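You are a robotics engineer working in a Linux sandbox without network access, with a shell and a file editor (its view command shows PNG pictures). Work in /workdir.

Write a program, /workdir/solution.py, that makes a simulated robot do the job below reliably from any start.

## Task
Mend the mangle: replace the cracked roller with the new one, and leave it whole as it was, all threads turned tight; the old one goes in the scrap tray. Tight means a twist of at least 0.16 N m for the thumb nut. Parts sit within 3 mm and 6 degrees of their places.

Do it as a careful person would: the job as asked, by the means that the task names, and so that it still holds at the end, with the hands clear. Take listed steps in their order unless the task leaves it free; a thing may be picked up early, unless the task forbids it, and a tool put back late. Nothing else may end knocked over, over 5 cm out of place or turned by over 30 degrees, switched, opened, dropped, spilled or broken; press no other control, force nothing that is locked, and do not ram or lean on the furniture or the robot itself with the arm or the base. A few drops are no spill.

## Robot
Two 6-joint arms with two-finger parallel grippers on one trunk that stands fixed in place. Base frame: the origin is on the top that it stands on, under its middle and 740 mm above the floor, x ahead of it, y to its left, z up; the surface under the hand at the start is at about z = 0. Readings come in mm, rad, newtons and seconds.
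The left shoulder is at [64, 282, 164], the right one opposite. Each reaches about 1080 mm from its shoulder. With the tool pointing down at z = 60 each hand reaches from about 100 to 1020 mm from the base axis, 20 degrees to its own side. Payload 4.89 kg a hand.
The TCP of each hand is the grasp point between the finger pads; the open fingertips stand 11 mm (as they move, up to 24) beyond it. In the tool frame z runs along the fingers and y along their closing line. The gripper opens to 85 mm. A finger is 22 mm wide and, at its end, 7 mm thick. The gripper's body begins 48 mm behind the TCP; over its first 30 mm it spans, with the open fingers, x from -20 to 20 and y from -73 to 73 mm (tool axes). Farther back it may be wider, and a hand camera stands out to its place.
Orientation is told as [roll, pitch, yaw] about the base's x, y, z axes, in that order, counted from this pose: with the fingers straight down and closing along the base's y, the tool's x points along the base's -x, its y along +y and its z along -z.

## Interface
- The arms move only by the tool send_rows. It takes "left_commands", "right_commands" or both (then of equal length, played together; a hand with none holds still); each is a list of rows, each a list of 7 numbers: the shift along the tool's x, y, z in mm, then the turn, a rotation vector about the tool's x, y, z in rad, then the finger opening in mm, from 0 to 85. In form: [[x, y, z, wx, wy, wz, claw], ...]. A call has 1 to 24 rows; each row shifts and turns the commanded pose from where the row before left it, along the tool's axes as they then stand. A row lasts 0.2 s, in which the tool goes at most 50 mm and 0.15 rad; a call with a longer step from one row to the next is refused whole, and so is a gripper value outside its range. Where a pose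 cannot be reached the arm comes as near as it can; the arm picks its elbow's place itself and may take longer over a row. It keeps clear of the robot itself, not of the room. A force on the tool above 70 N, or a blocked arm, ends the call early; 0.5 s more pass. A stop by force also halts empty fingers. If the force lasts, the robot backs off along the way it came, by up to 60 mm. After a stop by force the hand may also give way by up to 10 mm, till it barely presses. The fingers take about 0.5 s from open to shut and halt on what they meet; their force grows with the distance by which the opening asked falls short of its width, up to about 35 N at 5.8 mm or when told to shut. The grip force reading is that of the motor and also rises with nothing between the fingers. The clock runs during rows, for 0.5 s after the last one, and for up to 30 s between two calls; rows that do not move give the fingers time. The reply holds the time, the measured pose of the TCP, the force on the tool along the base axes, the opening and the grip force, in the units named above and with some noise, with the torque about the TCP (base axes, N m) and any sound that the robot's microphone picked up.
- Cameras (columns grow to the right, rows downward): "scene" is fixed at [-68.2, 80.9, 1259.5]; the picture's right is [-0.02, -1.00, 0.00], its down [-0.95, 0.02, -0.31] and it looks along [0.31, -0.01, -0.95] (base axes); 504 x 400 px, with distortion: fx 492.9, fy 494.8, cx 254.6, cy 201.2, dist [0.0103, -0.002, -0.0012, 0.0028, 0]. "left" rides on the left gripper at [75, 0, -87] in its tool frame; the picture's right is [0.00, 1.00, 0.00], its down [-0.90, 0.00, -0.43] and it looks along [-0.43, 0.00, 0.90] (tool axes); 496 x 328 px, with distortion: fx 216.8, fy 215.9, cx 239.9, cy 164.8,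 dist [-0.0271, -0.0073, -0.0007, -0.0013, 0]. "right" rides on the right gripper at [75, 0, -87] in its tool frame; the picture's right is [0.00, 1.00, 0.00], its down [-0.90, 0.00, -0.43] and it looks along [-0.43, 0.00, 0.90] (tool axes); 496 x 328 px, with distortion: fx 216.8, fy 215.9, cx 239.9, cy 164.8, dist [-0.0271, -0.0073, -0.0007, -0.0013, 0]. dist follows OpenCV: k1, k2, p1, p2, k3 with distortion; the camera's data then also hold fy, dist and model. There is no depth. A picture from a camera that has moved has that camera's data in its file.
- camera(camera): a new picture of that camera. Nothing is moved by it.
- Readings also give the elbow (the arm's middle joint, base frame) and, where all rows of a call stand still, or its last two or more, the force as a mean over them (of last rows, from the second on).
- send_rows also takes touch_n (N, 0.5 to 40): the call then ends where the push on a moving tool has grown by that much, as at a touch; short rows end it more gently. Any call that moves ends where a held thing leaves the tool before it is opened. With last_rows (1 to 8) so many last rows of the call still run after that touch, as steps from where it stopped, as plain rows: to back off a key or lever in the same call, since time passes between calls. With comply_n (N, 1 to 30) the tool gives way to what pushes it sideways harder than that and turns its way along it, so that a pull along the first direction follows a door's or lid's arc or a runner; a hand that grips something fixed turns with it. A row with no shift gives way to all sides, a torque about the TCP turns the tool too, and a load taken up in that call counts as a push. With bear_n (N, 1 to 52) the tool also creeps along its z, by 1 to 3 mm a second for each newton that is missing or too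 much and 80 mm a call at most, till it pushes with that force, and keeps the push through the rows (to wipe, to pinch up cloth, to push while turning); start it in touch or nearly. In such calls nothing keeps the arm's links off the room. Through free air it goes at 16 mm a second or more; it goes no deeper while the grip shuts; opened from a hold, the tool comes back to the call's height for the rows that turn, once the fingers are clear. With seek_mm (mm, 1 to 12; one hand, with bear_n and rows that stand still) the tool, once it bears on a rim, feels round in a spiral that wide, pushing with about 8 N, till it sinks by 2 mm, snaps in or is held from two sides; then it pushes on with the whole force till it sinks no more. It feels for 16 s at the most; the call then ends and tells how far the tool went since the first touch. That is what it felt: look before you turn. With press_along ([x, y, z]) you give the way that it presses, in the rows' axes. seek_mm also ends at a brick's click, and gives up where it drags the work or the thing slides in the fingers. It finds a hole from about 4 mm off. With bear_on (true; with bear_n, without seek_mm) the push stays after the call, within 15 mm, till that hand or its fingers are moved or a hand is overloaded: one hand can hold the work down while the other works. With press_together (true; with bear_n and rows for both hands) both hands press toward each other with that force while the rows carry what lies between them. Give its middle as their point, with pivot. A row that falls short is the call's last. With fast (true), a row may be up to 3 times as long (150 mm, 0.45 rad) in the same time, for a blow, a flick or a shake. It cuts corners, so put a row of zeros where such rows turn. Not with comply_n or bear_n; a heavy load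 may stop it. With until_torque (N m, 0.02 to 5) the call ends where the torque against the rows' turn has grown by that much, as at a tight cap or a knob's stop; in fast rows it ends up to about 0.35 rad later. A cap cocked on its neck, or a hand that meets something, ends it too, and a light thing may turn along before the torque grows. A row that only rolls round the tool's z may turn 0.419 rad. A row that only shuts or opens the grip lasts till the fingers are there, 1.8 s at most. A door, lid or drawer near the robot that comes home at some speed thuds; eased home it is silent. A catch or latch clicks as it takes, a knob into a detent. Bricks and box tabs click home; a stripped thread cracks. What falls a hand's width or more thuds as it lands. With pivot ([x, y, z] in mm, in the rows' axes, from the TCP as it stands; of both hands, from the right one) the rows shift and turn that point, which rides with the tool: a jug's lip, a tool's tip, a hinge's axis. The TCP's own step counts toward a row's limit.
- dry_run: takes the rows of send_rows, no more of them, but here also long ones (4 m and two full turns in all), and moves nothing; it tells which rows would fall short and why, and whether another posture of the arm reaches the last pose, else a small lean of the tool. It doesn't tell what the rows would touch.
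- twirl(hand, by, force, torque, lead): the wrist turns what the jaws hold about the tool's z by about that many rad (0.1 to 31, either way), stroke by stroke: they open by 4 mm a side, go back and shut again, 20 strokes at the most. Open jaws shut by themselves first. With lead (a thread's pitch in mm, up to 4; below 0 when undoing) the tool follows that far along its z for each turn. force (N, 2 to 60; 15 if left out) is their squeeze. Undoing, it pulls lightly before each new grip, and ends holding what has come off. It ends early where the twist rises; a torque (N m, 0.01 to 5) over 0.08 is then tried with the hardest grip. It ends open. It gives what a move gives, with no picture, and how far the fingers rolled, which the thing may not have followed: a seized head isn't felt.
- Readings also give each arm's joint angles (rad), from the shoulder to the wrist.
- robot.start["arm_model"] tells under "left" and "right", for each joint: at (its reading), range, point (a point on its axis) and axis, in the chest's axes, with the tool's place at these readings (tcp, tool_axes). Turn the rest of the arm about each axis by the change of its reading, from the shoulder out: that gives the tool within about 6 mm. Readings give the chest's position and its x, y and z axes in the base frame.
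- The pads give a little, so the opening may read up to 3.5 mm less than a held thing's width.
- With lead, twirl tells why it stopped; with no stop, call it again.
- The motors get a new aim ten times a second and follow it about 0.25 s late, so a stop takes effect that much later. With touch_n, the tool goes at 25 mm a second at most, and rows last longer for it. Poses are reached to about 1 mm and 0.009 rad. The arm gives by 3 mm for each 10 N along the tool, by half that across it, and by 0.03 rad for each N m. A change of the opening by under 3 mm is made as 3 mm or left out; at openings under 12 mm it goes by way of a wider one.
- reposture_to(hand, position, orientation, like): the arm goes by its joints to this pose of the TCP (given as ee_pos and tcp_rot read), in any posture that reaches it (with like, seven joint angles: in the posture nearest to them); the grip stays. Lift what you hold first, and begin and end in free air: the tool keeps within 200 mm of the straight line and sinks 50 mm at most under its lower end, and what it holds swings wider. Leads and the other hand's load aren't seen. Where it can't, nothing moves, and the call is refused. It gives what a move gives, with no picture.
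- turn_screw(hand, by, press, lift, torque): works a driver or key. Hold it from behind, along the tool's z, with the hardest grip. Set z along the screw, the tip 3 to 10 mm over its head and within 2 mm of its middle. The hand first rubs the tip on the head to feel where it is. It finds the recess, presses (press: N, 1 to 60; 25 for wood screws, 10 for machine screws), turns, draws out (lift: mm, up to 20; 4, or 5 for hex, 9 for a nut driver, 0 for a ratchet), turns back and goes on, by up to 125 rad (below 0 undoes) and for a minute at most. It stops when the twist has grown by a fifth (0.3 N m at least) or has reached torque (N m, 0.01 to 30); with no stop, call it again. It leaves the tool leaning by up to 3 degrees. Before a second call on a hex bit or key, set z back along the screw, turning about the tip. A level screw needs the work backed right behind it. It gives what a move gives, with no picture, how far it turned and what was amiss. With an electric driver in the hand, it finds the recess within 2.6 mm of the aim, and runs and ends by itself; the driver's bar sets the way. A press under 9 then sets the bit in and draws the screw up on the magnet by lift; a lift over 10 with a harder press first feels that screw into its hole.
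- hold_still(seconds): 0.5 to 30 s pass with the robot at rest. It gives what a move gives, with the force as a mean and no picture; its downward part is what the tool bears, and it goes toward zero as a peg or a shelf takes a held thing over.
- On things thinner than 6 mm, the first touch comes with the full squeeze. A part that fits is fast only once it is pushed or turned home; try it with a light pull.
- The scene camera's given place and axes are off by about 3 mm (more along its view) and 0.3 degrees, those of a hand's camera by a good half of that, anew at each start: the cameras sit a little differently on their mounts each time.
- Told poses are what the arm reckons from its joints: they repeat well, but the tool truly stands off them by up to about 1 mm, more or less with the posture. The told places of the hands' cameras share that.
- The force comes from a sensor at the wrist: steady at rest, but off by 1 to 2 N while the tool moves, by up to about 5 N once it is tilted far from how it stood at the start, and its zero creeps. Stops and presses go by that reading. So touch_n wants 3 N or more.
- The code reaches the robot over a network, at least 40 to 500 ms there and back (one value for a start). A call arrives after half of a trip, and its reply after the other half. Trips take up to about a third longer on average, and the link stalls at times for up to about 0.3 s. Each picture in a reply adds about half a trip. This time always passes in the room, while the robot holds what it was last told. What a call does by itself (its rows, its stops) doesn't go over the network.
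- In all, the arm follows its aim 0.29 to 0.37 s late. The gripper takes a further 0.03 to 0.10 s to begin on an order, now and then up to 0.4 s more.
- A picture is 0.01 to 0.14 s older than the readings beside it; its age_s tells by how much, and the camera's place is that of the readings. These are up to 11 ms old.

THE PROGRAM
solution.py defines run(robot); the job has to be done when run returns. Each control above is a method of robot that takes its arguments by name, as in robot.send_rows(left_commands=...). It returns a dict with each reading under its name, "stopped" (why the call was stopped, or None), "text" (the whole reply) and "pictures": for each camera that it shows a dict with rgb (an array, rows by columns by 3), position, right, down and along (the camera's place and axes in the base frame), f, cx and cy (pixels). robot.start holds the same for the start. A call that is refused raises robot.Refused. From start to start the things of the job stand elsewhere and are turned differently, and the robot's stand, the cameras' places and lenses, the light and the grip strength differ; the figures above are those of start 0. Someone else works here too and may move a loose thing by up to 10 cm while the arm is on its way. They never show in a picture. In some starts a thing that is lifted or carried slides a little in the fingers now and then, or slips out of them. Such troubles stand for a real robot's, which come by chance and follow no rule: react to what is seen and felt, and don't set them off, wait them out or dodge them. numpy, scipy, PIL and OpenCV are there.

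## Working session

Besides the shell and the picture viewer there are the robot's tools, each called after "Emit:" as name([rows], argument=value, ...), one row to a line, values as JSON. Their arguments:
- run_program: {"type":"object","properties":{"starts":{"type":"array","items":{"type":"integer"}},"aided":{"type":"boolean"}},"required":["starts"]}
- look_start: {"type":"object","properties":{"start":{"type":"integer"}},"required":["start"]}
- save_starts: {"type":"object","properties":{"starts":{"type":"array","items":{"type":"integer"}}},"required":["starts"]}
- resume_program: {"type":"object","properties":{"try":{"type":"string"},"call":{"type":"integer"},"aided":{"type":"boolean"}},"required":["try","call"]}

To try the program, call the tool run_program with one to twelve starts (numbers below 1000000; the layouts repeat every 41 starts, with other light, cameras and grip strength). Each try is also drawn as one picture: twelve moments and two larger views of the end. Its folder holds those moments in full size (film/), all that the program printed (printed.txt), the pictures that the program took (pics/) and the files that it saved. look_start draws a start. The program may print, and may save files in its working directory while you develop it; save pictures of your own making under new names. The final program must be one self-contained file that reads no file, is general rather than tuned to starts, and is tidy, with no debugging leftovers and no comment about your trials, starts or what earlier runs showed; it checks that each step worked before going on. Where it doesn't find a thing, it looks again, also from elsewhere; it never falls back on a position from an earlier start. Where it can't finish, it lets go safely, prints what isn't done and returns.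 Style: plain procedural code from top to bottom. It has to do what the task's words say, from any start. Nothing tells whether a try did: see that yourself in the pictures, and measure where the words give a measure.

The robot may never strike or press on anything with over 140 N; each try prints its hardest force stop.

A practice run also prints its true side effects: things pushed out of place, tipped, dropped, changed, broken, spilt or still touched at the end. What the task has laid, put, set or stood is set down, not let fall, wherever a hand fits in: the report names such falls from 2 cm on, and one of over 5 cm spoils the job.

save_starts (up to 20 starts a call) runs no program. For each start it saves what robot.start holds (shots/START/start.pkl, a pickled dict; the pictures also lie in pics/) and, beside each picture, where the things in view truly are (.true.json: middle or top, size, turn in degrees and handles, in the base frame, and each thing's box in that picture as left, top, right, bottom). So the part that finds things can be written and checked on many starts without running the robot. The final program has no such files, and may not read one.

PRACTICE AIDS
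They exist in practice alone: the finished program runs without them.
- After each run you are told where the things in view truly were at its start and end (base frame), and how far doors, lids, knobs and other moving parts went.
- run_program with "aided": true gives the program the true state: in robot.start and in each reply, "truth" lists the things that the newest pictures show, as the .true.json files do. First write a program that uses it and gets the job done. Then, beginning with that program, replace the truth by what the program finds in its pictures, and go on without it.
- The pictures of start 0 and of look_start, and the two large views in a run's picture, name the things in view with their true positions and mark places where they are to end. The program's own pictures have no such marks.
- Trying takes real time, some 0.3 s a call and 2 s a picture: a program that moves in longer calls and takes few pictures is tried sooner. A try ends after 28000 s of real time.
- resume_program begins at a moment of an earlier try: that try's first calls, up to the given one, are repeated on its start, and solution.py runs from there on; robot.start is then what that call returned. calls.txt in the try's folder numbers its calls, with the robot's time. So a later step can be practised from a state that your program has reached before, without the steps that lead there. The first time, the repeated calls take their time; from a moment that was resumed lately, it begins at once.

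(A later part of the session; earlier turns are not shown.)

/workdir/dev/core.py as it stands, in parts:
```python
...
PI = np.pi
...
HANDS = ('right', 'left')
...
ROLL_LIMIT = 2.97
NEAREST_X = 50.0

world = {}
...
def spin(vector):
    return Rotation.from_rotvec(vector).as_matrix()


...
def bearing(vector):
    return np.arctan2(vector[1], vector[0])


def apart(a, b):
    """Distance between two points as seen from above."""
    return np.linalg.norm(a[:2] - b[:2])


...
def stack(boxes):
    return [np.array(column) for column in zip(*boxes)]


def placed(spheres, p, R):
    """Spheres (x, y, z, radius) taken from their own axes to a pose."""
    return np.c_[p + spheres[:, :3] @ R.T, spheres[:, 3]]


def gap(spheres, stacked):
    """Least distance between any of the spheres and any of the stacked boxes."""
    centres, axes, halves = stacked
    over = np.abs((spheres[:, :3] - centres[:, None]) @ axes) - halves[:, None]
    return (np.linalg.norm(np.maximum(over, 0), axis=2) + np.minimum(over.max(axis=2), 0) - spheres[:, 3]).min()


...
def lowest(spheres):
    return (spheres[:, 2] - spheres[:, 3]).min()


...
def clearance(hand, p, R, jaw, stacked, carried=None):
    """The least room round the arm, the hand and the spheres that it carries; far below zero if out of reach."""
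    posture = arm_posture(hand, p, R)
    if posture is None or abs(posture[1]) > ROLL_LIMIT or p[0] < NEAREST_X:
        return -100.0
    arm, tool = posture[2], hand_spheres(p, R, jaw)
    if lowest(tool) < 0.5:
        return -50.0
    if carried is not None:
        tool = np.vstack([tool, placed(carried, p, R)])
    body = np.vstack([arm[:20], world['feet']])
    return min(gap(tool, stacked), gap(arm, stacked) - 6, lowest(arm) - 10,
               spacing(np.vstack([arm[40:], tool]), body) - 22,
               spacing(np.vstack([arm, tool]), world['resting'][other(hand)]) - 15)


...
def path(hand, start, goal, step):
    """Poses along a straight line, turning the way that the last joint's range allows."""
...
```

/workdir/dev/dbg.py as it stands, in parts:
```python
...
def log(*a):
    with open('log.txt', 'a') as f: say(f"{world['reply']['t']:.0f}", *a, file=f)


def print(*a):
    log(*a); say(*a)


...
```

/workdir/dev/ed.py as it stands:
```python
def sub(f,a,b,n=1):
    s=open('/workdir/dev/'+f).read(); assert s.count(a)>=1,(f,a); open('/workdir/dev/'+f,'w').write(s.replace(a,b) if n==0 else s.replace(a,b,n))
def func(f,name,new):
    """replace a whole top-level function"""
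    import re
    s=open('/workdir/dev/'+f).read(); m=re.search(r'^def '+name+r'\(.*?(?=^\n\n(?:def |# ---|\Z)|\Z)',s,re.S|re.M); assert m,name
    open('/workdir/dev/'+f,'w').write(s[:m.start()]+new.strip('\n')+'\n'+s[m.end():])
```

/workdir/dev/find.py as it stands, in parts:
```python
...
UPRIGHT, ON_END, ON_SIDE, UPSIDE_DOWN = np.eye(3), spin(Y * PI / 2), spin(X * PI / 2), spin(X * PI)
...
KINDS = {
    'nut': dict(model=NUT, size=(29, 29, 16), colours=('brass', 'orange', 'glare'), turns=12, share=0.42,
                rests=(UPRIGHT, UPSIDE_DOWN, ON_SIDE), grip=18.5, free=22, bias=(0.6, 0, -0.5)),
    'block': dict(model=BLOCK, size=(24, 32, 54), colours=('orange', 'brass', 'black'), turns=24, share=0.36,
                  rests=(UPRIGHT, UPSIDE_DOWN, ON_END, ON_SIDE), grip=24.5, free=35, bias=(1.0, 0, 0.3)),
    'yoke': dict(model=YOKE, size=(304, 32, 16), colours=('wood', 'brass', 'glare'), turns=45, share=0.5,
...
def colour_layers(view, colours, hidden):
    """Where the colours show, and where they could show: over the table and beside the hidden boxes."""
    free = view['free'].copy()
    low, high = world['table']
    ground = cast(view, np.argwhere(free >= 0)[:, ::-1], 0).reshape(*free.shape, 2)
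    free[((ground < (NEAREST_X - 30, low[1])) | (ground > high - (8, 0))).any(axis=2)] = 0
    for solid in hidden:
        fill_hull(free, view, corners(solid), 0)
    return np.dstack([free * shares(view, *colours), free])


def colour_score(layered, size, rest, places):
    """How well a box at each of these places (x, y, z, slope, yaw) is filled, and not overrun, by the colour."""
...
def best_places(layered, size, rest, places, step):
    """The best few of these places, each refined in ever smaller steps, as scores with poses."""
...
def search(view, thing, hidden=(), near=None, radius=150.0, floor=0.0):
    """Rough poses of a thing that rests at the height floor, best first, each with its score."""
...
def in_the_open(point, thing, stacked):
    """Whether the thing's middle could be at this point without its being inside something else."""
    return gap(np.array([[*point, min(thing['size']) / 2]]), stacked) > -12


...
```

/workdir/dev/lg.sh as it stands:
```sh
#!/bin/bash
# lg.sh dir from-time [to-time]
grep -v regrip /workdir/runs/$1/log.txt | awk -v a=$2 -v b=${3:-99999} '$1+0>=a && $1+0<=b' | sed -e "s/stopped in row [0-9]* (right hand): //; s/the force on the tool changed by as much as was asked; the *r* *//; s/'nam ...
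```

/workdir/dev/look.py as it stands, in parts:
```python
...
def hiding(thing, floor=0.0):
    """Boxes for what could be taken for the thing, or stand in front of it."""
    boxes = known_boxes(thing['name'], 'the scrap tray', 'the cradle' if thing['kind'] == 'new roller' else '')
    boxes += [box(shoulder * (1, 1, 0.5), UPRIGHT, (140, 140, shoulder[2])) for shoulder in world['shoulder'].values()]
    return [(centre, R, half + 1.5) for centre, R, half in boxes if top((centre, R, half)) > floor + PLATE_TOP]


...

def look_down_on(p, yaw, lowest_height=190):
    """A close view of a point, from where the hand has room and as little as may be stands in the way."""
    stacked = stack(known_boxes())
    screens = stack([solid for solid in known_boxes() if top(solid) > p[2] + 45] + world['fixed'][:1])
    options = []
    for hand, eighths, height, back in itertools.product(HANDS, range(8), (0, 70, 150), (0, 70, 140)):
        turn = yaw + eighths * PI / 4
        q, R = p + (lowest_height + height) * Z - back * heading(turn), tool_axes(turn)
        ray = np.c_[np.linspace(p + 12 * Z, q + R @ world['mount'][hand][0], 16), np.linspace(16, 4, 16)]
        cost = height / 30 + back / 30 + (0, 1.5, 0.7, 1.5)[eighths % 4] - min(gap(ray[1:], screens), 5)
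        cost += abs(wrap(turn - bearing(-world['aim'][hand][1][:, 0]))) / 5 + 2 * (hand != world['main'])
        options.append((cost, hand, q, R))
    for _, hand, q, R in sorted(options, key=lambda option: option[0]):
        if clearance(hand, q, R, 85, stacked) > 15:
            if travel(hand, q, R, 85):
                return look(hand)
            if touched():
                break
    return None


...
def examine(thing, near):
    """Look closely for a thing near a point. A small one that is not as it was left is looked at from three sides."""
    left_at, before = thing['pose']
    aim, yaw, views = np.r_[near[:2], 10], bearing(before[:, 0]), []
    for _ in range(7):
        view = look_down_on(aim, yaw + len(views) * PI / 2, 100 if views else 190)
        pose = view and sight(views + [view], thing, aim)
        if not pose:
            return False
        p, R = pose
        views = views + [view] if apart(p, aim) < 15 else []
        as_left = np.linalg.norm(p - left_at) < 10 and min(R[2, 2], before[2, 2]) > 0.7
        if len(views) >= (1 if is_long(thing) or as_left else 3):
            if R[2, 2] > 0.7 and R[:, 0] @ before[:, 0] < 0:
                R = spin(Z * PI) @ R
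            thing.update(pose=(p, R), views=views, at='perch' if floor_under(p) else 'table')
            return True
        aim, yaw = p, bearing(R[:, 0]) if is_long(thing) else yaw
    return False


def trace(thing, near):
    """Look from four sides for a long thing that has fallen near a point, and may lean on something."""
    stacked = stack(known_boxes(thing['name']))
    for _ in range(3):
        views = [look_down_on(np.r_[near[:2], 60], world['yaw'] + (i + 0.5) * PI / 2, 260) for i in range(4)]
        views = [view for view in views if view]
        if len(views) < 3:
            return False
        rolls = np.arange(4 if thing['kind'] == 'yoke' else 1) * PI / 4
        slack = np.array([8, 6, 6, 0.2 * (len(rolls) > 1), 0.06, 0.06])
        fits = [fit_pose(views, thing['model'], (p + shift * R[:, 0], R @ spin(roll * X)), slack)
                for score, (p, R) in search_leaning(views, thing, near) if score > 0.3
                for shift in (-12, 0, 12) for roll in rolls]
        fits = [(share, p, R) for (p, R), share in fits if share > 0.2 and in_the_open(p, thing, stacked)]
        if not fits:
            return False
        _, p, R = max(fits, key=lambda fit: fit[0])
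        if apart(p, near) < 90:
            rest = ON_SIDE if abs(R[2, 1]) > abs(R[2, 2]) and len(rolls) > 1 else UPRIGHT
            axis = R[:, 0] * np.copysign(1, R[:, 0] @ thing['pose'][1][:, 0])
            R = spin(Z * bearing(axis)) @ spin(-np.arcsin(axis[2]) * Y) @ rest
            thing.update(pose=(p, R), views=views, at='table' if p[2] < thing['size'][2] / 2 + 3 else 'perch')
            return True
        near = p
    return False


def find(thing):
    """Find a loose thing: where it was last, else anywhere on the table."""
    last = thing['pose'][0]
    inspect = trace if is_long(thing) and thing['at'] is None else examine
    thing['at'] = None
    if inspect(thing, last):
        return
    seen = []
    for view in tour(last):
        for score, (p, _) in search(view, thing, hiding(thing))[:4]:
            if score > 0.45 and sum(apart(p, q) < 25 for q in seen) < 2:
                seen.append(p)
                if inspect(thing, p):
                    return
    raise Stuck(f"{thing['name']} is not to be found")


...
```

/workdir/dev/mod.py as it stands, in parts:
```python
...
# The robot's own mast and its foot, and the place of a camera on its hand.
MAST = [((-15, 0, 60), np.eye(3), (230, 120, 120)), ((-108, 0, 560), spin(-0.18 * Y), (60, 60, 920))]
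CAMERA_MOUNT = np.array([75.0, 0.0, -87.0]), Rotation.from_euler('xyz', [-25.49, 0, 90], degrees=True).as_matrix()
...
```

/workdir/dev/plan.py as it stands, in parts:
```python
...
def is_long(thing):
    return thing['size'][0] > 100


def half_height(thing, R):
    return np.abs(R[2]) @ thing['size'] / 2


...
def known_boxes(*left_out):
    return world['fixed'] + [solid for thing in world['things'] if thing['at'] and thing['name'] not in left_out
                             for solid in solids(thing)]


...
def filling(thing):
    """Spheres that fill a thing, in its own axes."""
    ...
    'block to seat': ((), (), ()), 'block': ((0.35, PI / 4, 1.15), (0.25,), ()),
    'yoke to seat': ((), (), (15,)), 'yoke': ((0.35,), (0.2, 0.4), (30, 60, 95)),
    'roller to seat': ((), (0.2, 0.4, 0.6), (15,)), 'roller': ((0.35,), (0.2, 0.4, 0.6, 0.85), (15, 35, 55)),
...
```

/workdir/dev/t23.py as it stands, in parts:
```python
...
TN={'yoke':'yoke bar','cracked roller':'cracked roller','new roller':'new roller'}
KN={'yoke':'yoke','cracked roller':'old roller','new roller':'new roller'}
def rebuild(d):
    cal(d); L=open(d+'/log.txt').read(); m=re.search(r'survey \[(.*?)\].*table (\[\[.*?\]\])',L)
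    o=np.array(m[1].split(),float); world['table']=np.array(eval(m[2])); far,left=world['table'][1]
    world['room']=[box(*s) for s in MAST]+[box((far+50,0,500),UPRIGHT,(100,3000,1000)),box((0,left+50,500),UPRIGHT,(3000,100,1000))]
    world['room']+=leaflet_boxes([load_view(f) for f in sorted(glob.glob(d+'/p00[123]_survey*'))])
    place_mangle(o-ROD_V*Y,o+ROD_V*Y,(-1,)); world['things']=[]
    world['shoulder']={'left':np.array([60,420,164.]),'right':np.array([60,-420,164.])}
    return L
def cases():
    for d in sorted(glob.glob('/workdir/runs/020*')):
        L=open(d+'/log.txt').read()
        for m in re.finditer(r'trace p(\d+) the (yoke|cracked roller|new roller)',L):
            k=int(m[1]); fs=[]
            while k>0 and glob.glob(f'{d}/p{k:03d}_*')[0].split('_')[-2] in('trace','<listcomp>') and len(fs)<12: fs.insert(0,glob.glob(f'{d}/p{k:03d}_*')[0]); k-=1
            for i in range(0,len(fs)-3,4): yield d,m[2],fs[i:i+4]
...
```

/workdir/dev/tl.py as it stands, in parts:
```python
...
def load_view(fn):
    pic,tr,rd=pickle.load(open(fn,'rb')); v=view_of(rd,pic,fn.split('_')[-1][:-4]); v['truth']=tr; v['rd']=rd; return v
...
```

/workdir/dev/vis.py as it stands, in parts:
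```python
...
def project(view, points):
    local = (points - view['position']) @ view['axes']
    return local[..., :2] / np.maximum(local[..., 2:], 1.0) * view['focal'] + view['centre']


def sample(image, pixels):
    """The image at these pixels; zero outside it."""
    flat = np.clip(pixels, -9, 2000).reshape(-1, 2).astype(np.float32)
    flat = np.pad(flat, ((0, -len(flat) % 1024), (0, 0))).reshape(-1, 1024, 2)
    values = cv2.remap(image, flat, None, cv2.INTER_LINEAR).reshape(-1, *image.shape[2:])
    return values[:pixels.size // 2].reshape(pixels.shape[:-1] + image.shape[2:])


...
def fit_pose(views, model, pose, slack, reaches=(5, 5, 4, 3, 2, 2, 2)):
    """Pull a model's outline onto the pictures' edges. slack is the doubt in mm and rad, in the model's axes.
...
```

View /workdir/dev/v.png

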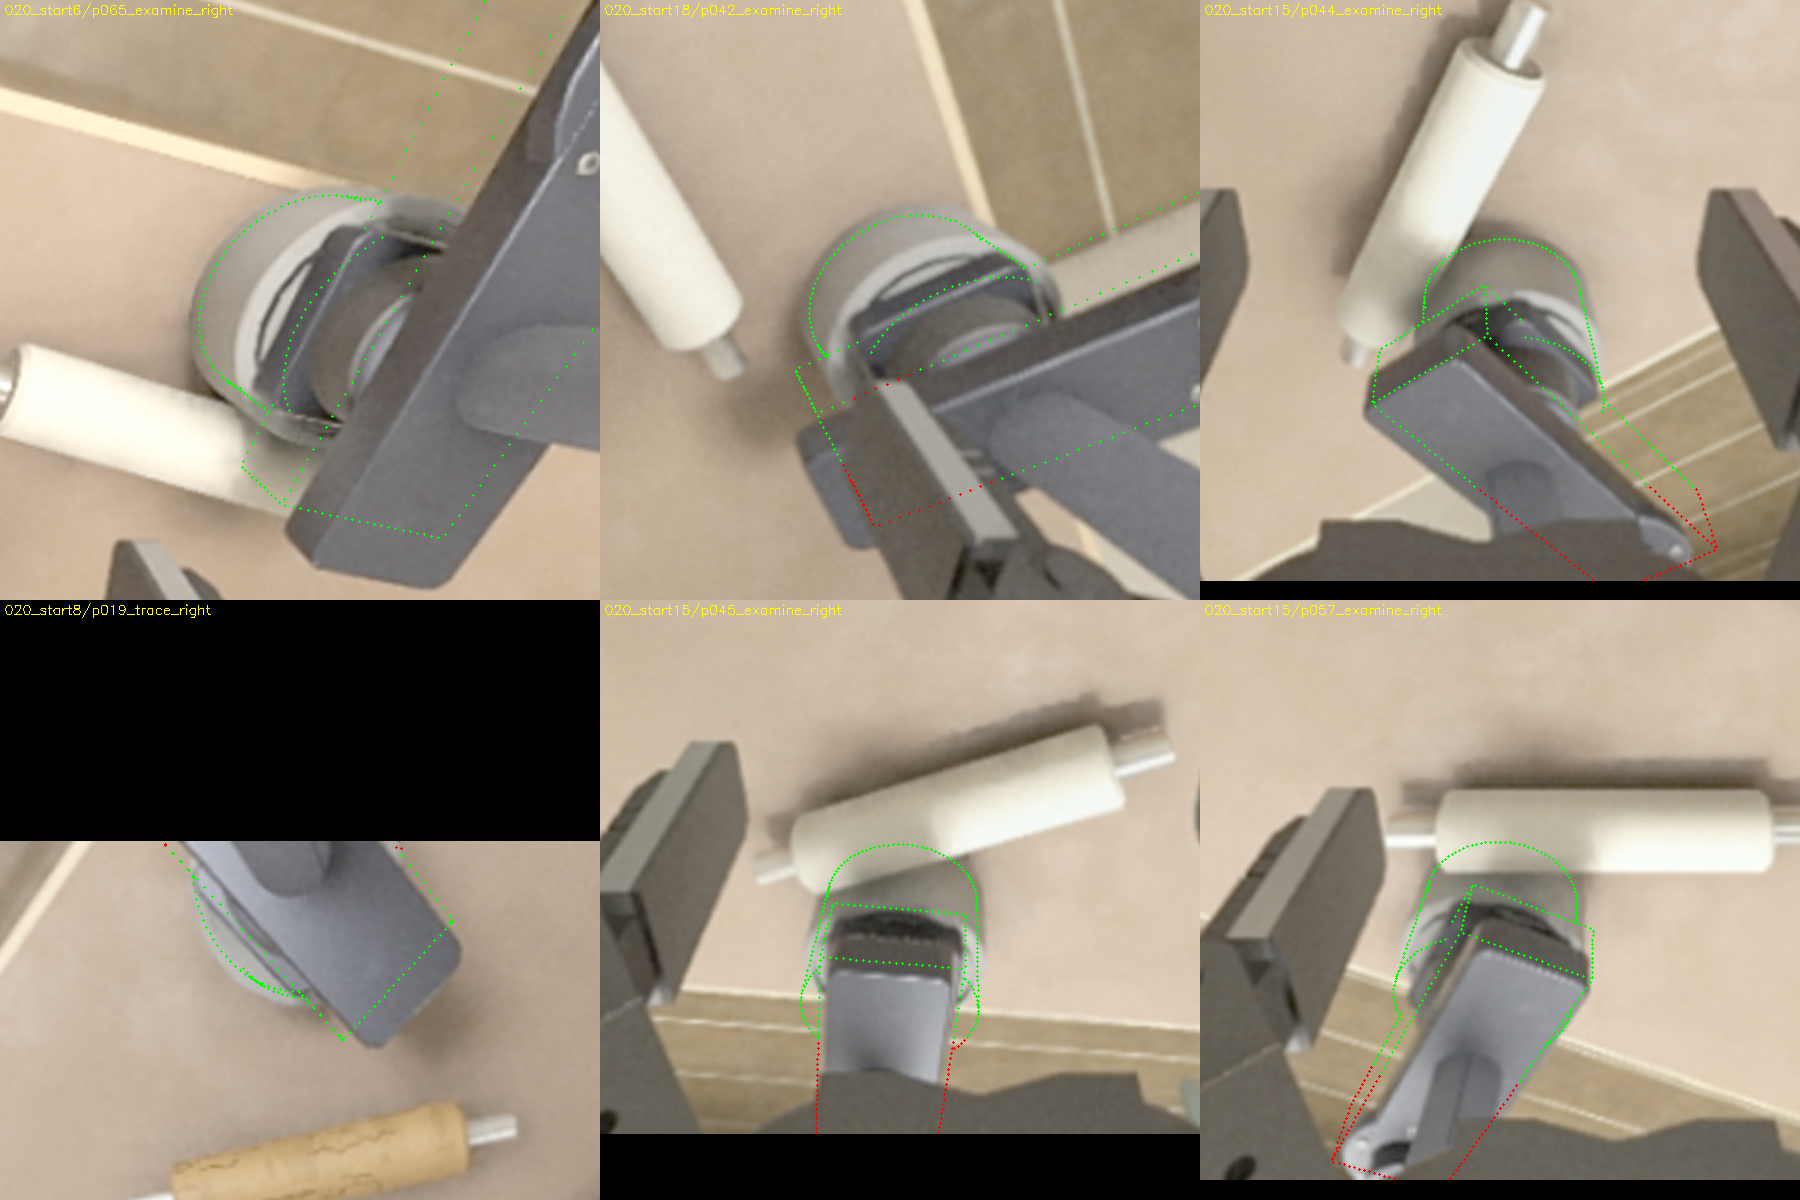

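```bash
cd /workdir/dev && mkdir -p old/v20 && cp core.py vis.py mod.py find.py plan.py look.py job.py dbg.py old/v20/ && python3 - <<'E'
from ed import *
sub('mod.py',"""MAST = [((-15, 0, 60), np.eye(3), (230, 120, 120)), ((-108, 0, 560), spin(-0.18 * Y), (60, 60, 920))]""",
"""MAST = [((0, 0, 40), np.eye(3), (96, 96, 80)), ((-28, 0, 92), np.eye(3), (212, 62, 32)),
        ((-108, 0, 560), spin(-0.18 * Y), (60, 60, 920))]""")
sub('core.py',"NEAREST_X = 50.0","NEAREST_X = -40.0")
sub('core.py'," or p[0] < NEAREST_X:",":")
sub('find.py',"(NEAREST_X - 30, low[1])","(NEAREST_X, low[1])")
func('find.py','search_leaning','''
def search_leaning(layered, thing, near):
    """Rough poses of a long thing that may lie at any height and slope, from views of several sides."""
    grid = np.mgrid[-220:221:12, -220:221:12, 10:260:12].reshape(3, -1).T + near * (1, 1, 0)
    filled, seen = np.sum([sample(layers, project(view, grid)) for view, layers in layered], axis=0).T
    stacked = stack(known_boxes(thing['name']))
    seeds = [point for point in grid[(seen > 1.5) & (filled > 0.6 * seen)] if in_the_open(point, thing, stacked)]
    places = np.array([(*seed, slope, yaw) for seed in seeds[::len(seeds) // 900 + 1]
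                       for slope in np.arange(0.1, 1.2, 0.2) for yaw in np.arange(0, 2 * PI, PI / 12.5)])
    return best_places(layered, thing.get('coloured', thing['size']), UPRIGHT, places, (5, 5, 6, 0.06, 0.06))
''')
E
cat > t25.py <<'E'
exec(open('t23.py').read().split("if __name__=='__main__':\n  last")[0])
def sight_leaning(views, thing, near):
    layered = [(view, colour_layers(view, thing['colours'], world['room'])) for view in views]
    rough = [entry for view in views for entry in search(view, dict(thing,rests=(UPRIGHT,)), hiding(thing), near, 450)[:1]]
    nf=len(rough)
    rough += search_leaning(layered, thing, near)
    rolls = np.arange(4 if thing['kind'] == 'yoke' else 1) * PI / 4
    slack = np.array([8, 6, 6, 0.2 * (len(rolls) > 1), 0.06, 0.06])
    stacked = stack(known_boxes(thing['name'])); out=[]
    for k,(score,(p0,R0)) in enumerate(rough):
        if score<0.3: continue
        (p,R),share=max((fit_pose(views, thing['model'], (p0 + shift * R0[:, 0], R0 @ spin(roll * X)), slack) for shift in (-12, 0, 12) for roll in rolls),key=lambda f:f[1])
        col=colour_score(layered,thing.get('coloured', thing['size']),UPRIGHT,np.array([[*p,-np.arcsin(R[2,0]),bearing(R[:,0])]]))[0]
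        out.append((share,col,score,'F' if k<nf else 'L',p,R,in_the_open(p,thing,stacked)))
    return sorted(out,key=lambda o:-o[0]-0.3*o[1])
last=None; n=0
for d,name,fs in cases():
    n+=1
    if n%2!=int(sys.argv[1]): continue
    if d!=last: rebuild(d); last=d
    views=[load_view(f) for f in fs]; th=dict(KINDS[KN[name]],kind=KN[name],name=name)
    t=[x for v in views for x in v['truth'] if x['name']==TN[name]]
    near=np.mean([v['tool'][0] for v in views],axis=0); t0=time.time()
    o=sight_leaning(views,th,near); c=np.array(t[-1]['centre']) if t else np.full(3,9999.)
    good=[x for x in o if np.linalg.norm(x[4]-c)<25][:1]; bad=[x for x in o if np.linalg.norm(x[4]-c)>=25 and x[6]][:1]
    f=lambda x:f"{x[3]} sh {x[0]:.2f} col {x[1]:.2f} e{np.linalg.norm(x[4]-c):.0f} z{x[4][2]:.0f} sl{x[5][2,0]:.2f}"
    print(d[-7:],os.path.basename(fs[0])[:4],name[:5],c,f'off {apart(c,near):.0f}','| T:',*map(f,good),'| F:',*map(f,bad),f'{time.time()-t0:.0f}s',flush=True)
E
(OMP_NUM_THREADS=1 python3 t25.py 0 > o0.txt 2>&1 & OMP_NUM_THREADS=1 python3 t25.py 1 > o1.txt 2>&1; wait); sort o0.txt o1.txt | cut -c1-150
```

```text
_start0 p007 yoke [440.  30.   8.] off 104 | T: F sh 0.80 col 0.98 e2 z8 sl-0.01 | F: L sh 0.61 col 0.88 e65 z64 sl-0.01 7s
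_start0 p011 yoke [440.  30.   8.] off 3 | T: F sh 0.75 col 0.98 e2 z6 sl0.01 | F: L sh 0.36 col 0.55 e62 z33 sl-0.70 6s
_start0 p016 crack [136. 181.  21.] off 255 | T: F sh 0.41 col 0.45 e3 z18 sl-0.01 | F: L sh 0.30 col 0.58 e458 z13 sl-0.89 7s
_start0 p020 crack [136. 181.  21.] off 48 | T: L sh 0.46 col 0.97 e6 z15 sl0.01 | F: L sh 0.22 col 0.76 e35 z35 sl-0.72 7s
_start2 p007 yoke [512. -25.  22.] off 125 | T: F sh 0.73 col 0.85 e7 z18 sl0.05 | F: L sh 0.60 col 0.81 e70 z79 sl-0.54 7s
_start2 p011 yoke [512. -25.  22.] off 41 | T: L sh 0.74 col 0.98 e1 z21 sl0.09 | F: L sh 0.34 col 0.64 e55 z60 sl-0.52 8s
_start2 p022 crack [ 536. -208.   21.] off 199 | T: F sh 0.47 col 0.88 e6 z17 sl-0.02 | F: L sh 0.25 col 0.90 e62 z24 sl-0.79 7s
_start2 p026 crack [ 536. -208.   21.] off 31 | T: F sh 0.53 col 0.94 e3 z18 sl-0.02 | F: L sh 0.20 col 0.76 e64 z26 sl-0.93 7s
_start2 p036 new r [452. 277.  21.] off 157 | T: F sh 0.65 col 0.77 e5 z18 sl-0.00 | F: F sh 0.42 col 0.77 e29 z14 sl-0.00 7s
_start2 p040 new r [452. 277.  21.] off 59 | T: F sh 0.66 col 0.84 e0 z21 sl-0.02 | F: L sh 0.25 col 0.61 e53 z42 sl-0.90 7s
_start2 p044 new r [452. 277.  21.] off 242 | T: F sh 0.58 col 0.76 e4 z25 sl-0.02 | F: L sh 0.31 col 0.61 e68 z78 sl-0.93 6s
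_start2 p049 new r [452. 277.  21.] off 27 | T: F sh 0.69 col 0.85 e2 z20 sl0.00 | F: L sh 0.33 col 0.70 e34 z48 sl-0.47 7s
_start2 p053 new r [452. 277.  21.] off 231 | T: F sh 0.57 col 0.80 e2 z23 sl-0.02 | F: L sh 0.40 col 0.59 e245 z162 sl-0.66 7s
_start2 p057 new r [452. 277.  21.] off 2 | T: F sh 0.68 col 0.85 e4 z18 sl-0.00 | F: L sh 0.27 col 0.75 e56 z31 sl-0.96 6s
_start3 p007 yoke [375. -63.   8.] off 39 | T: F sh 0.78 col 0.97 e2 z7 sl-0.00 | F: L sh 0.46 col 0.76 e33 z41 sl-0.28 7s
_start3 p012 crack [ 160. -148.   21.] off 153 | T: F sh 0.52 col 0.85 e3 z19 sl0.01 | F: L sh 0.25 col 0.60 e48 z-15 sl-0.87 7s
_start3 p016 crack [ 160. -148.   21.] off 0 | T: F sh 0.47 col 0.99 e3 z18 sl0.01 | F: L sh 0.24 col 0.76 e43 z7 sl-0.67 6s
_start3 p029 new r [175. -20.  27.] off 76 | T: F sh 0.75 col 0.86 e2 z25 sl0.07 | F: L sh 0.26 col 0.79 e143 z132 sl-0.77 8s
_start6 p007 yoke [488. -35.   8.] off 6 | T: F sh 0.73 col 0.98 e1 z9 sl0.00 | F: L sh 0.50 col 0.59 e34 z12 sl0.02 7s
_start6 p012 crack [535. 153.  32.] off 229 | T: F sh 0.34 col 0.88 e9 z24 sl0.04 | F: L sh 0.23 col 0.84 e35 z7 sl-0.88 8s
_start6 p016 crack [535. 153.  32.] off 3 | T: F sh 0.44 col 0.97 e5 z27 sl0.08 | F: L sh 0.31 col 0.68 e74 z15 sl-0.80 8s
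_start6 p026 new r [ 67. -38.  21.] off 187 | T: F sh 0.55 col 0.69 e7 z14 sl-0.03 | F: L sh 0.31 col 0.92 e330 z24 sl-0.28 8s
_start6 p030 new r [ 67. -38.  21.] off 443 | T: F sh 0.63 col 0.50 e8 z18 sl0.00 | F: L sh 0.35 col 0.82 e342 z108 sl-0.90 8s
_start8 p007 yoke [9999. 9999. 9999.] off 13906 | T: | F: F sh 0.73 col 0.97 e17123 z9 sl-0.01 7s
_start8 p012 crack [9999. 9999. 9999.] off 13995 | T: | F: F sh 0.49 col 0.76 e17295 z26 sl0.04 7s
_start8 p016 crack [9999. 9999. 9999.] off 14130 | T: | F: L sh 0.45 col 0.98 e17302 z17 sl-0.02 6s
_start8 p026 new r [9999. 9999. 9999.] off 13791 | T: | F: L sh 0.28 col 0.62 e17002 z164 sl-0.78 8s
start10 p007 yoke [ 614. -106.    8.] off 162 | T: F sh 0.63 col 0.93 e2 z6 sl0.02 | F: L sh 0.45 col 0.76 e40 z41 sl-0.34 7s
start10 p011 yoke [ 614. -106.    8.] off 1 | T: L sh 0.77 col 0.95 e3 z6 sl0.01 | F: L sh 0.52 col 0.59 e57 z4 sl-0.00 7s
start10 p016 crack [  30. -188.   21.] off 379 | T: | F: L sh 0.52 col 0.47 e426 z-23 sl-0.93 5s
start10 p020 crack [  30. -188.   21.] off 46 | T: F sh 0.48 col 0.86 e4 z17 sl0.00 | F: L sh 0.19 col 0.66 e57 z58 sl-0.90 6s
start12 p009 yoke [9999. 9999. 9999.] off 13889 | T: | F: F sh 0.78 col 0.98 e17122 z7 sl-0.00 7s
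start12 p014 crack [9999. 9999. 9999.] off 13880 | T: | F: F sh 0.42 col 0.75 e17180 z20 sl0.01 6s
start12 p018 crack [9999. 9999. 9999.] off 14013 | T: | F: F sh 0.52 col 0.98 e17182 z17 sl-0.00 7s
start12 p028 new r [466. -69.  33.] off 164 | T: F sh 0.64 col 0.76 e8 z27 sl0.07 | F: L sh 0.26 col 0.76 e38 z60 sl-0.75 7s
start12 p032 new r [466. -69.  33.] off 297 | T: F sh 0.60 col 0.36 e3 z31 sl0.13 | F: L sh 0.51 col 0.35 e110 z94 sl-0.82 7s
start12 p037 new r [466. -69.  33.] off 4 | T: L sh 0.59 col 0.82 e2 z35 sl-0.23 | F: L sh 0.15 col 0.74 e138 z36 sl-0.93 7s
start12 p055 yoke [419. -80.   8.] off 7 | T: F sh 0.78 col 0.98 e2 z6 sl-0.00 | F: L sh 0.45 col 0.74 e35 z42 sl-0.29 7s
start12 p060 yoke [9999. 9999. 9999.] off 13906 | T: | F: F sh 0.78 col 0.97 e17124 z6 sl0.00 7s
start13 p007 yoke [468.   9.   8.] off 1 | T: F sh 0.83 col 0.98 e1 z7 sl-0.00 | F: L sh 0.49 col 0.70 e51 z55 sl-0.48 7s
start13 p012 yoke [577. -27.   8.] off 14 | T: F sh 0.82 col 0.97 e2 z6 sl0.01 | F: L sh 0.45 col 0.69 e44 z51 sl-0.38 7s
start13 p017 crack [ 447. -121.   21.] off 155 | T: F sh 0.58 col 0.93 e2 z19 sl0.02 | F: L sh 0.42 col 0.82 e82 z10 sl-0.81 6s
start13 p021 crack [ 447. -121.   21.] off 4 | T: F sh 0.54 col 0.92 e3 z18 sl0.02 | F: L sh 0.24 col 0.69 e35 z55 sl-0.60 6s
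start15 p007 yoke [414. -63.  17.] off 5 | T: L sh 0.82 col 0.97 e1 z16 sl0.06 | F: L sh 0.48 col 0.74 e37 z52 sl-0.36 7s
start15 p012 yoke [ 560. -142.    8.] off 1 | T: F sh 0.80 col 0.99 e1 z7 sl-0.00 | F: L sh 0.55 col 0.51 e324 z190 sl-0.62 6s
start15 p017 crack [366.  22.  76.] off 84 | T: L sh 0.55 col 0.91 e3 z74 sl-0.62 | F: L sh 0.29 col 0.78 e36 z42 sl-0.34 7s
start15 p027 new r [ 89. -23.  21.] off 204 | T: F sh 0.61 col 0.53 e2 z19 sl-0.02 | F: L sh 0.26 col 0.58 e237 z24 sl-0.92 6s
start15 p031 new r [ 89. -23.  21.] off 376 | T: F sh 0.58 col 0.55 e5 z17 sl-0.00 | F: L sh 0.30 col 0.84 e289 z145 sl-0.66 7s
start18 p008 yoke [ 428. -313.    8.] off 61 | T: F sh 0.77 col 0.96 e4 z5 sl-0.01 | F: L sh 0.31 col 0.75 e37 z28 sl-0.51 7s
start18 p013 crack [ 372. -669.   46.] off 124 | T: F sh 0.43 col 0.85 e21 z26 sl-0.04 | F: L sh 0.45 col 0.82 e63 z103 sl-0.86 7s
start18 p017 crack [ 372. -669.   46.] off 53 | T: L sh 0.52 col 0.99 e4 z42 sl0.05 | F: L sh 0.25 col 0.75 e28 z51 sl-0.61 7s
start18 p027 new r [  93. -132.   21.] off 184 | T: F sh 0.62 col 0.85 e1 z20 sl0.03 | F: L sh 0.24 col 0.83 e338 z32 sl-0.84 7s
start18 p031 new r [  93. -132.   21.] off 423 | T: | F: L sh 0.21 col 0.50 e253 z55 sl-0.79 7s
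start18 p055 yoke [ 426. -314.    8.] off 7 | T: F sh 0.78 col 0.97 e3 z5 sl0.00 | F: L sh 0.45 col 0.65 e44 z49 sl-0.38 8s
start18 p060 yoke [ 426. -314.    8.] off 1 | T: F sh 0.78 col 0.97 e3 z5 sl0.00 | F: L sh 0.42 col 0.63 e58 z41 sl-0.55 7s
start18 p065 yoke [ 426. -314.    8.] off 4 | T: F sh 0.77 col 0.96 e3 z5 sl-0.01 | F: L sh 0.36 col 0.64 e47 z16 sl-0.47 7s
start18 p070 yoke [9999. 9999. 9999.] off 14071 | T: | F: F sh 0.78 col 0.96 e17260 z5 sl-0.01 8s
start21 p007 yoke [526. -30.  16.] off 17 | T: F sh 0.67 col 0.48 e6 z10 sl-0.01 | F: L sh 0.53 col 0.43 e140 z-6 sl-0.92 7s
start21 p011 yoke [526. -30.  16.] off 127 | T: L sh 0.69 col 0.43 e6 z22 sl-0.13 | F: L sh 0.59 col 0.45 e53 z15 sl-0.82 8s
start21 p015 yoke [526. -30.  16.] off 2 | T: F sh 0.58 col 0.48 e1 z17 sl-0.02 | F: L sh 0.50 col 0.34 e32 z22 sl-0.36 7s
start21 p021 crack [426.  70.  73.] off 93 | T: L sh 0.53 col 0.93 e6 z79 sl-0.61 | F: F sh 0.25 col 0.79 e56 z20 sl-0.01 8s
start21 p025 crack [426.  70.  73.] off 1 | T: L sh 0.55 col 0.99 e1 z74 sl-0.60 | F: L sh 0.30 col 0.73 e73 z31 sl-0.94 8s
start25 p007 yoke [413.  28.   8.] off 3 | T: F sh 0.75 col 0.97 e2 z6 sl0.00 | F: L sh 0.41 col 0.70 e50 z56 sl-0.41 7s
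start25 p012 crack [106. -54.  21.] off 198 | T: | F: L sh 0.48 col 0.68 e452 z-8 sl-0.75 6s
start25 p016 crack [106. -54.  21.] off 397 | T: F sh 0.49 col 0.14 e3 z23 sl0.06 | F: L sh 0.28 col 0.49 e437 z-28 sl-0.95 4s
start25 p021 crack [106. -54.  21.] off 72 | T: F sh 0.57 col 0.93 e3 z18 sl0.00 | F: L sh 0.59 col 0.64 e68 z40 sl-0.92 8s
```

```bash
cd /workdir/dev && cat mc.py; grep -h "plan the yoke" ../runs/019*/log.txt ../runs/020*/log.txt | grep -v NONE | grep -E "off \[ *-?[1-9]" | cut -c1-170; W=170 ./lg.sh 020_start18 880 | grep -v "STOP\|TEXT" | head -30
```

```text
import sys; sys.argv=sys.argv; __name__='x'
exec(open('mock.py').read())
import builtins
rng=np.random.default_rng(int(sys.argv[2])); name=sys.argv[1]; N=int(sys.argv[3])
bad=0; tot=0; T0=time.time()
for it in range(N):
    n=int(rng.integers(41)); T=layout(n); LOG=[]; PARK=[]; m=Mock(n); begin(m); things=survey(); th=things[name]
    gone={'nut':0,'yoke':2,'block':3,'roller':5}[name.split()[-1]]
    for k in ['the right nut','the left nut','the yoke','the right block','the left block'][:gone]:
        t=things[k]; c,foot,yaw=parking(t)[0]; t.update(at='table',pose=(foot+t['size'][2]/2*Z,spin(Z*yaw)))
    if name=='the new roller': things['the cracked roller'].update(at='tray',pose=(world['tray']['pose'][0]+10*Z,UPRIGHT))
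    st=stack(known_boxes(name))
    for _ in range(500):
        rest=th['rests'][rng.integers(len(th['rests']))]; yaw=rng.uniform(0,2*PI) if not is_long(th) or rng.random()<0.4 else PI/2+rng.normal()*0.2
        R=spin(Z*yaw)@rest; p=on_mangle(rng.uniform(-150,150),rng.uniform(-230,200),0); h=half_height(th,R)
        p[2]=h+(floor_under(p+30*Z) if not is_long(th) else 0)
        if gap(placed(filling(th),p,R),st)>-0.5 and p[0]>150: break
    th.update(at='table',pose=(p,R)); t0=time.time(); g=_plan(th,'table',[]); tot+=1
    right=g and (R[2,2]>0.7 or is_long(th) or abs(g['laid'][0])>0.7)
    if not g: bad+=1; builtins.print('none',n,p-world['origin'],round(np.degrees(yaw)),R[2],f'{time.time()-t0:.0f}s',flush=True)
builtins.print(name,bad,'of',tot,f'{time.time()-T0:.0f}s')
873 plan the yoke table right [ 424.7 -415.5   23.7] [  0.  -20.5  89.9] jaw 48 off [-88.   -0.   52.4] way [[0.0, 0.0, 45.0]] 0.5s
916 plan the yoke table right [ 430.1 -404.6   35.5] [-22.9  -4.7 -90.6] jaw 48 off [95.   0.  17.8] way [[0.0, 0.0, 45.0]] 0.7s
951 plan the yoke table right [ 424.8 -413.1   25.3] [  0.   19.4 -90.1] jaw 48 off [88.  -0.  52.4] way [[0.0, 0.0, 45.0]] 0.5s
1005 plan the yoke table right [ 424.5 -414.1   25.9] [  0.   19.3 -90.1] jaw 48 off [88.   0.  52.4] way [[0.0, 0.0, 45.0]] 0.5s
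893 take p59 False [ 425. -314.7 5.3] yaw 89.9 z [-0. -0. 1.] | err [-1. -0.7 -2.7] tyaw -90.0 tilt 180 r [424.2, -431.4, 64.8] [-0.002, -0.356, 1.572] F[0.7, 1, -0.7] op
916 trace p63 yoke [ 425. -314.7 5.3] -> [ 424.2 -311.2 11.4] yaw 89.4 z [0. 0.1 1. ] | err [-1.8 2.8 3.4] tyaw -90.0 tilt 180 perch axis [0.01, 1, -0.08] 5.2s
916 plan yoke seat NONE 0.0s
916 plan yoke table right [ 430.1 -404.6 35.5] [-22.9 -4.7 -90.6] jaw 48 off [95. 0. 17.8] way [[0, 0, 45]] 0.7s
928 take p64 False [ 424.2 -311.2 11.4] yaw 89.4 z [0. 0.1 1. ] | err [-1.8 2.8 3.4] tyaw -90.0 tilt 180 r [447.5, -401.6, 77.1] [-0.403, -0.078, -1.585] F[0.7, 1.1, -0.2
951 trace p68 yoke [ 424.2 -311.2 11.4] -> [ 425. -312.7 5.2] yaw 89.9 z [0. 0. 1.] | err [-1. 1.3 -2.8] tyaw -90.0 tilt 180 table axis [0, 1, -0.01] 5.4s
951 plan yoke seat NONE 0.0s
951 plan yoke table right [ 424.8 -413.1 25.3] [ 0. 19.4 -90.1] jaw 48 off [88. -0. 52.4] way [[0, 0, 45]] 0.5s
972 take p69 True [ 424.9 -312.6 5.2] yaw 90.0 z [0. 0. 1.] | err [-1.1 1.4 -2.8] tyaw -90.0 tilt 180 r [425.3, -413.5, 76.5] [-0.007, 0.335, -1.571] F[0.3, 1.1, -2.1] op
976 DROPPED yoke r [425, -413.2, 107.7] [-0.009, 0.34, -1.573] F[0.2, 1.2, -0.5] op 0.0 
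1005 trace p73 yoke [ 424.8 -312.7 87.7] -> [ 424.7 -313.7 5.6] yaw 89.9 z [0. 0. 1.] | no truth table axis [0, 1, -0.01] 4.8s
1005 plan yoke seat NONE 0.0s
1005 plan yoke table right [ 424.5 -414.1 25.9] [ 0. 19.3 -90.1] jaw 48 off [88. 0. 52.4] way [[0, 0, 45]] 0.5s
1026 take p74 True [ 424.7 -313.7 5.1] yaw 90.0 z [0. 0. 1.] | no truth r [424.7, -414.3, 70] [-0.007, 0.335, -1.574] F[0.5, 1, -2.2] op 32.0 
1034 lay_down True [ 590. -384.1 8. ] [ 0.8 -0.6 1.6]
1040 sight p75 x1 yoke [ 590.8 -384.7 10. ] -> [ 591.1 -382.8 6.2] yaw 89.6 z [0. 0. 1.] | no truth 0.7s
1040 plan yoke seat right [ 591.1 -382.8 24. ] [ 0. 0. -90.4] jaw 48 off [ 0. 0. 17.8] way [[0, 0, 45]] 0.0s
1055 take p76 True [ 591.1 -382.7 6.3] yaw 89.6 z [0. 0. 1.] | no truth r [591, -382.6, 69.3] [-0.002, 0.005, -1.578] F[0.3, 0.6, -0.8] op 32.0 
1062 hold p77 yoke [-0. 0. 17.5] tilt [ 0. 0.5 -0.1] err [ 0.3 -0.2 0.7]
1068 fit_in True [ 1.3 -0.2 -1.1]
1070 == bring right nut seat
1076 sight p78 x1 right nut [ 500.8 -444.7 10. ] -> [ 499.7 -447.8 8. ] yaw -5.9 z [0. 0. 1.] | err [-0.3 1.2 -0. ] tyaw 66.0 tilt 0 0.3s
1076 plan right nut seat right [ 499.7 -447.8 26.5] [ 0. 0. 174.1] jaw 45 off [ 0. 0. 18.5] way [[0, 0, 45]] 0.0s
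1090 take p79 True [ 500.1 -448. 8. ] yaw -5.9 z [0. 0. 1.] | err [ 0.1 1. -0. ] tyaw 66.0 tilt 0 r [500, -447.8, 71.9] [-0.007, 0.003, 3.042] F[-0.2, 0.7, 0.1] op 28.1 
1099 hold p80 nut [-0.5 0. 19.1] tilt [0. 0. 0.] err [0.9 0.8 0.2]
1105 fit_in True [ 0.1 -0.2 -0.1]
1208 twist 0.46 r [347.8, -387.1, 235.1] [-0.004, 0, 0.73] F[1.4, 0.2, 0.2] op 27.6 
1211 right nut is tight at 0.46 N m
1211 == bring left nut seat
1215 sight p81 x1 left nut [ 499.6 -263.8 10. ] -> [ 498.9 -263.9 8. ] yaw 6.0 z [0. 0. 1.] | err [-2.1 0.1 -0. ] tyaw 67.0 tilt 0 0.3s
```

```bash
cd /workdir/dev && python3 - <<'E'
from ed import *
func('find.py','in_the_open','''
def is_possible(thing, pose):
    """Whether a thing could have this pose without going through the table or the mangle."""
    spheres = placed(filling(thing), *pose)
    return lowest(spheres) > -10 and gap(spheres, stack(world['fixed'])) > -12
''')
func('find.py','search_leaning','''
def search_leaning(layered, thing, near):
    """Rough poses of a long thing that may lie at any height and slope, from views of several sides."""
    grid = np.mgrid[-220:221:12, -220:221:12, 10:260:12].reshape(3, -1).T + near * (1, 1, 0)
    filled, seen = np.sum([sample(layers, project(view, grid)) for view, layers in layered], axis=0).T
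    stacked = stack(world['fixed'])
    seeds = [point for point in grid[(seen > 1.5) & (filled > 0.6 * seen)] if gap(np.c_[[point], 0], stacked) > 3]
    places = np.array([(*seed, slope, yaw) for seed in seeds[::len(seeds) // 1500 + 1]
                       for slope in np.arange(0.1, 1.2, 0.2) if np.sin(slope) * thing['size'][0] / 2 < seed[2] + 10
                       for yaw in np.arange(0, 2 * PI, PI / 12.5)])
    return best_places(layered, thing.get('coloured', thing['size']), UPRIGHT, places, (5, 5, 6, 0.06, 0.06))
''')
func('look.py','trace','''
def sight_fallen(views, thing, near):
    """The pose at which a long thing, lying or leaning, fits views from several sides best, or None."""
    layered = [(view, colour_layers(view, thing['colours'], world['room'])) for view in views]
    rough = [entry for view in views for entry in search(view, thing, hiding(thing), near, 450)[:1]]
    rolls = np.arange(4 if thing['kind'] == 'yoke' else 1) * PI / 4
    slack = np.array([8, 6, 6, 0.2 * (len(rolls) > 1), 0.06, 0.06])
    fits = [fit_pose(views, thing['model'], (p + shift * R[:, 0], R @ spin(roll * X)), slack)
            for score, (p, R) in rough + search_leaning(layered, thing, near) if score > 0.35
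            for shift in (-12, 0, 12) for roll in rolls]
    fits = [(pose, share) for pose, share in fits if share > thing['share'] and is_possible(thing, pose)]
    return max(fits, key=lambda fit: fit[1])[0] if fits else None


def trace(thing, near):
    """Look from four sides for a long thing that has fallen near a point, and may lean on something."""
    for _ in range(3):
        views = [look_down_on(np.r_[near[:2], 60], world['yaw'] + (i + 0.5) * PI / 2, 250, 1) for i in range(4)]
        views = [view for view in views if view]
        pose = len(views) > 1 and sight_fallen(views, thing, near)
        if not pose:
            return False
        p, R = pose
        if apart(p, near) < 90:
            rest = ON_SIDE if thing['kind'] == 'yoke' and abs(R[2, 1]) > abs(R[2, 2]) else UPRIGHT
            axis, height = R[:, 0] * np.copysign(1, R[:, 0] @ thing['pose'][1][:, 0]), half_height(thing, rest)
            flat = p[2] < height + 3
            R = spin(Z * bearing(axis)) @ spin(-np.arcsin(axis[2]) * Y * (not flat)) @ rest
            thing.update(pose=(np.r_[p[:2], height] if flat else p, R), views=views, at='table' if flat else 'perch')
            return True
        near = p
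    return False
''')
sub('look.py','''def look_down_on(p, yaw, lowest_height=190):
    """A close view of a point, from where the hand has room and as little as may be stands in the way."""''','''def look_down_on(p, yaw, lowest_height=190, leeway=4):
    """A close view of a point, from where the hand has room and as little as may be stands in the way.

    The camera looks along yaw, give or take leeway eighths of a turn."""''')
sub('look.py','itertools.product(HANDS, range(8), (0, 70, 150), (0, 70, 140)):','itertools.product(HANDS, range(-leeway, leeway + 1), (0, 70, 150), (0, 70, 140)):')
sub('look.py','if clearance(hand, q, R, 85, stacked) > 15:','if q[0] > NEAREST_X and clearance(hand, q, R, 85, stacked) > 15:')
sub('look.py','''    inspect = trace if is_long(thing) and thing['at'] is None else examine
''','''    inspect = trace if is_long(thing) and thing['at'] != 'table' else examine
''')
sub('look.py','''        view = look_down_on(aim, yaw + len(views) * PI / 2, 100 if views else 190)
''','''        view = views and look_down_on(aim, yaw + len(views) * 2 * PI / 3, 100, 1) or look_down_on(aim, yaw)
''')
sub('plan.py',"'yoke': ((0.35,), (0.2, 0.4), (30, 60, 95)),","'yoke': ((0.3, 0.55), (0.2,), (30, 60, 95, 125)),")
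E
grep -n "in_the_open" *.py | grep -v "^t[0-9]"; sed -n '/^def examine/,/^def sight_fallen/p' look.py
```

```text
e1.py:64:def in_the_open(point, thing, stacked):
e1.py:75:    seeds = [point for point in grid[votes > 0.45] if in_the_open(point, thing, stacked)]
e1.py:113:        fits = [(share, p, R) for (p, R), share in fits if share > 0.2 and in_the_open(p, thing, stacked)]
def examine(thing, near):
    """Look closely for a thing near a point. A small one that is not as it was left is looked at from three sides."""
    left_at, before = thing['pose']
    aim, yaw, views = np.r_[near[:2], 10], bearing(before[:, 0]), []
    for _ in range(7):
        view = views and look_down_on(aim, yaw + len(views) * 2 * PI / 3, 100, 1) or look_down_on(aim, yaw)
        pose = view and sight(views + [view], thing, aim)
        if not pose:
            return False
        p, R = pose
        views = views + [view] if apart(p, aim) < 15 else []
        as_left = np.linalg.norm(p - left_at) < 10 and min(R[2, 2], before[2, 2]) > 0.7
        if len(views) >= (1 if is_long(thing) or as_left else 3):
            if R[2, 2] > 0.7 and R[:, 0] @ before[:, 0] < 0:
                R = spin(Z * PI) @ R
            thing.update(pose=(p, R), views=views, at='perch' if floor_under(p) else 'table')
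            return True
        aim, yaw = p, bearing(R[:, 0]) if is_long(thing) else yaw
    return False


def sight_fallen(views, thing, near):
```

```bash
cd /workdir/dev && python3 - <<'E'
from ed import *
sub('look.py','''        view = views and look_down_on(aim, yaw + len(views) * 2 * PI / 3, 100, 1) or look_down_on(aim, yaw)
''','''        view = look_down_on(aim, yaw + len(views) * PI / 2, 100 if views else 190)
''')
import glob,re,collections
C=collections.Counter()
for f in glob.glob('/workdir/runs/0[12]*/log.txt'):
    L=open(f).read().split('\n'); hs=[]
    for l in L:
        if 'regrip' in l: hs.append(float(l.split()[2]))
        if '== bring' in l: hs=[]
        if 'is tight' in l and hs:
            C[(len(hs),min(h for h in hs if h>217.05) if any(h>217.05 for h in hs) else 0,hs[-1])]+=1
for k in sorted(C): print(k,C[k])
E
```

```text
(7, 218.4, 218.4) 1
(8, 218.4, 217.0) 33
(11, 217.3, 217.0) 1
```

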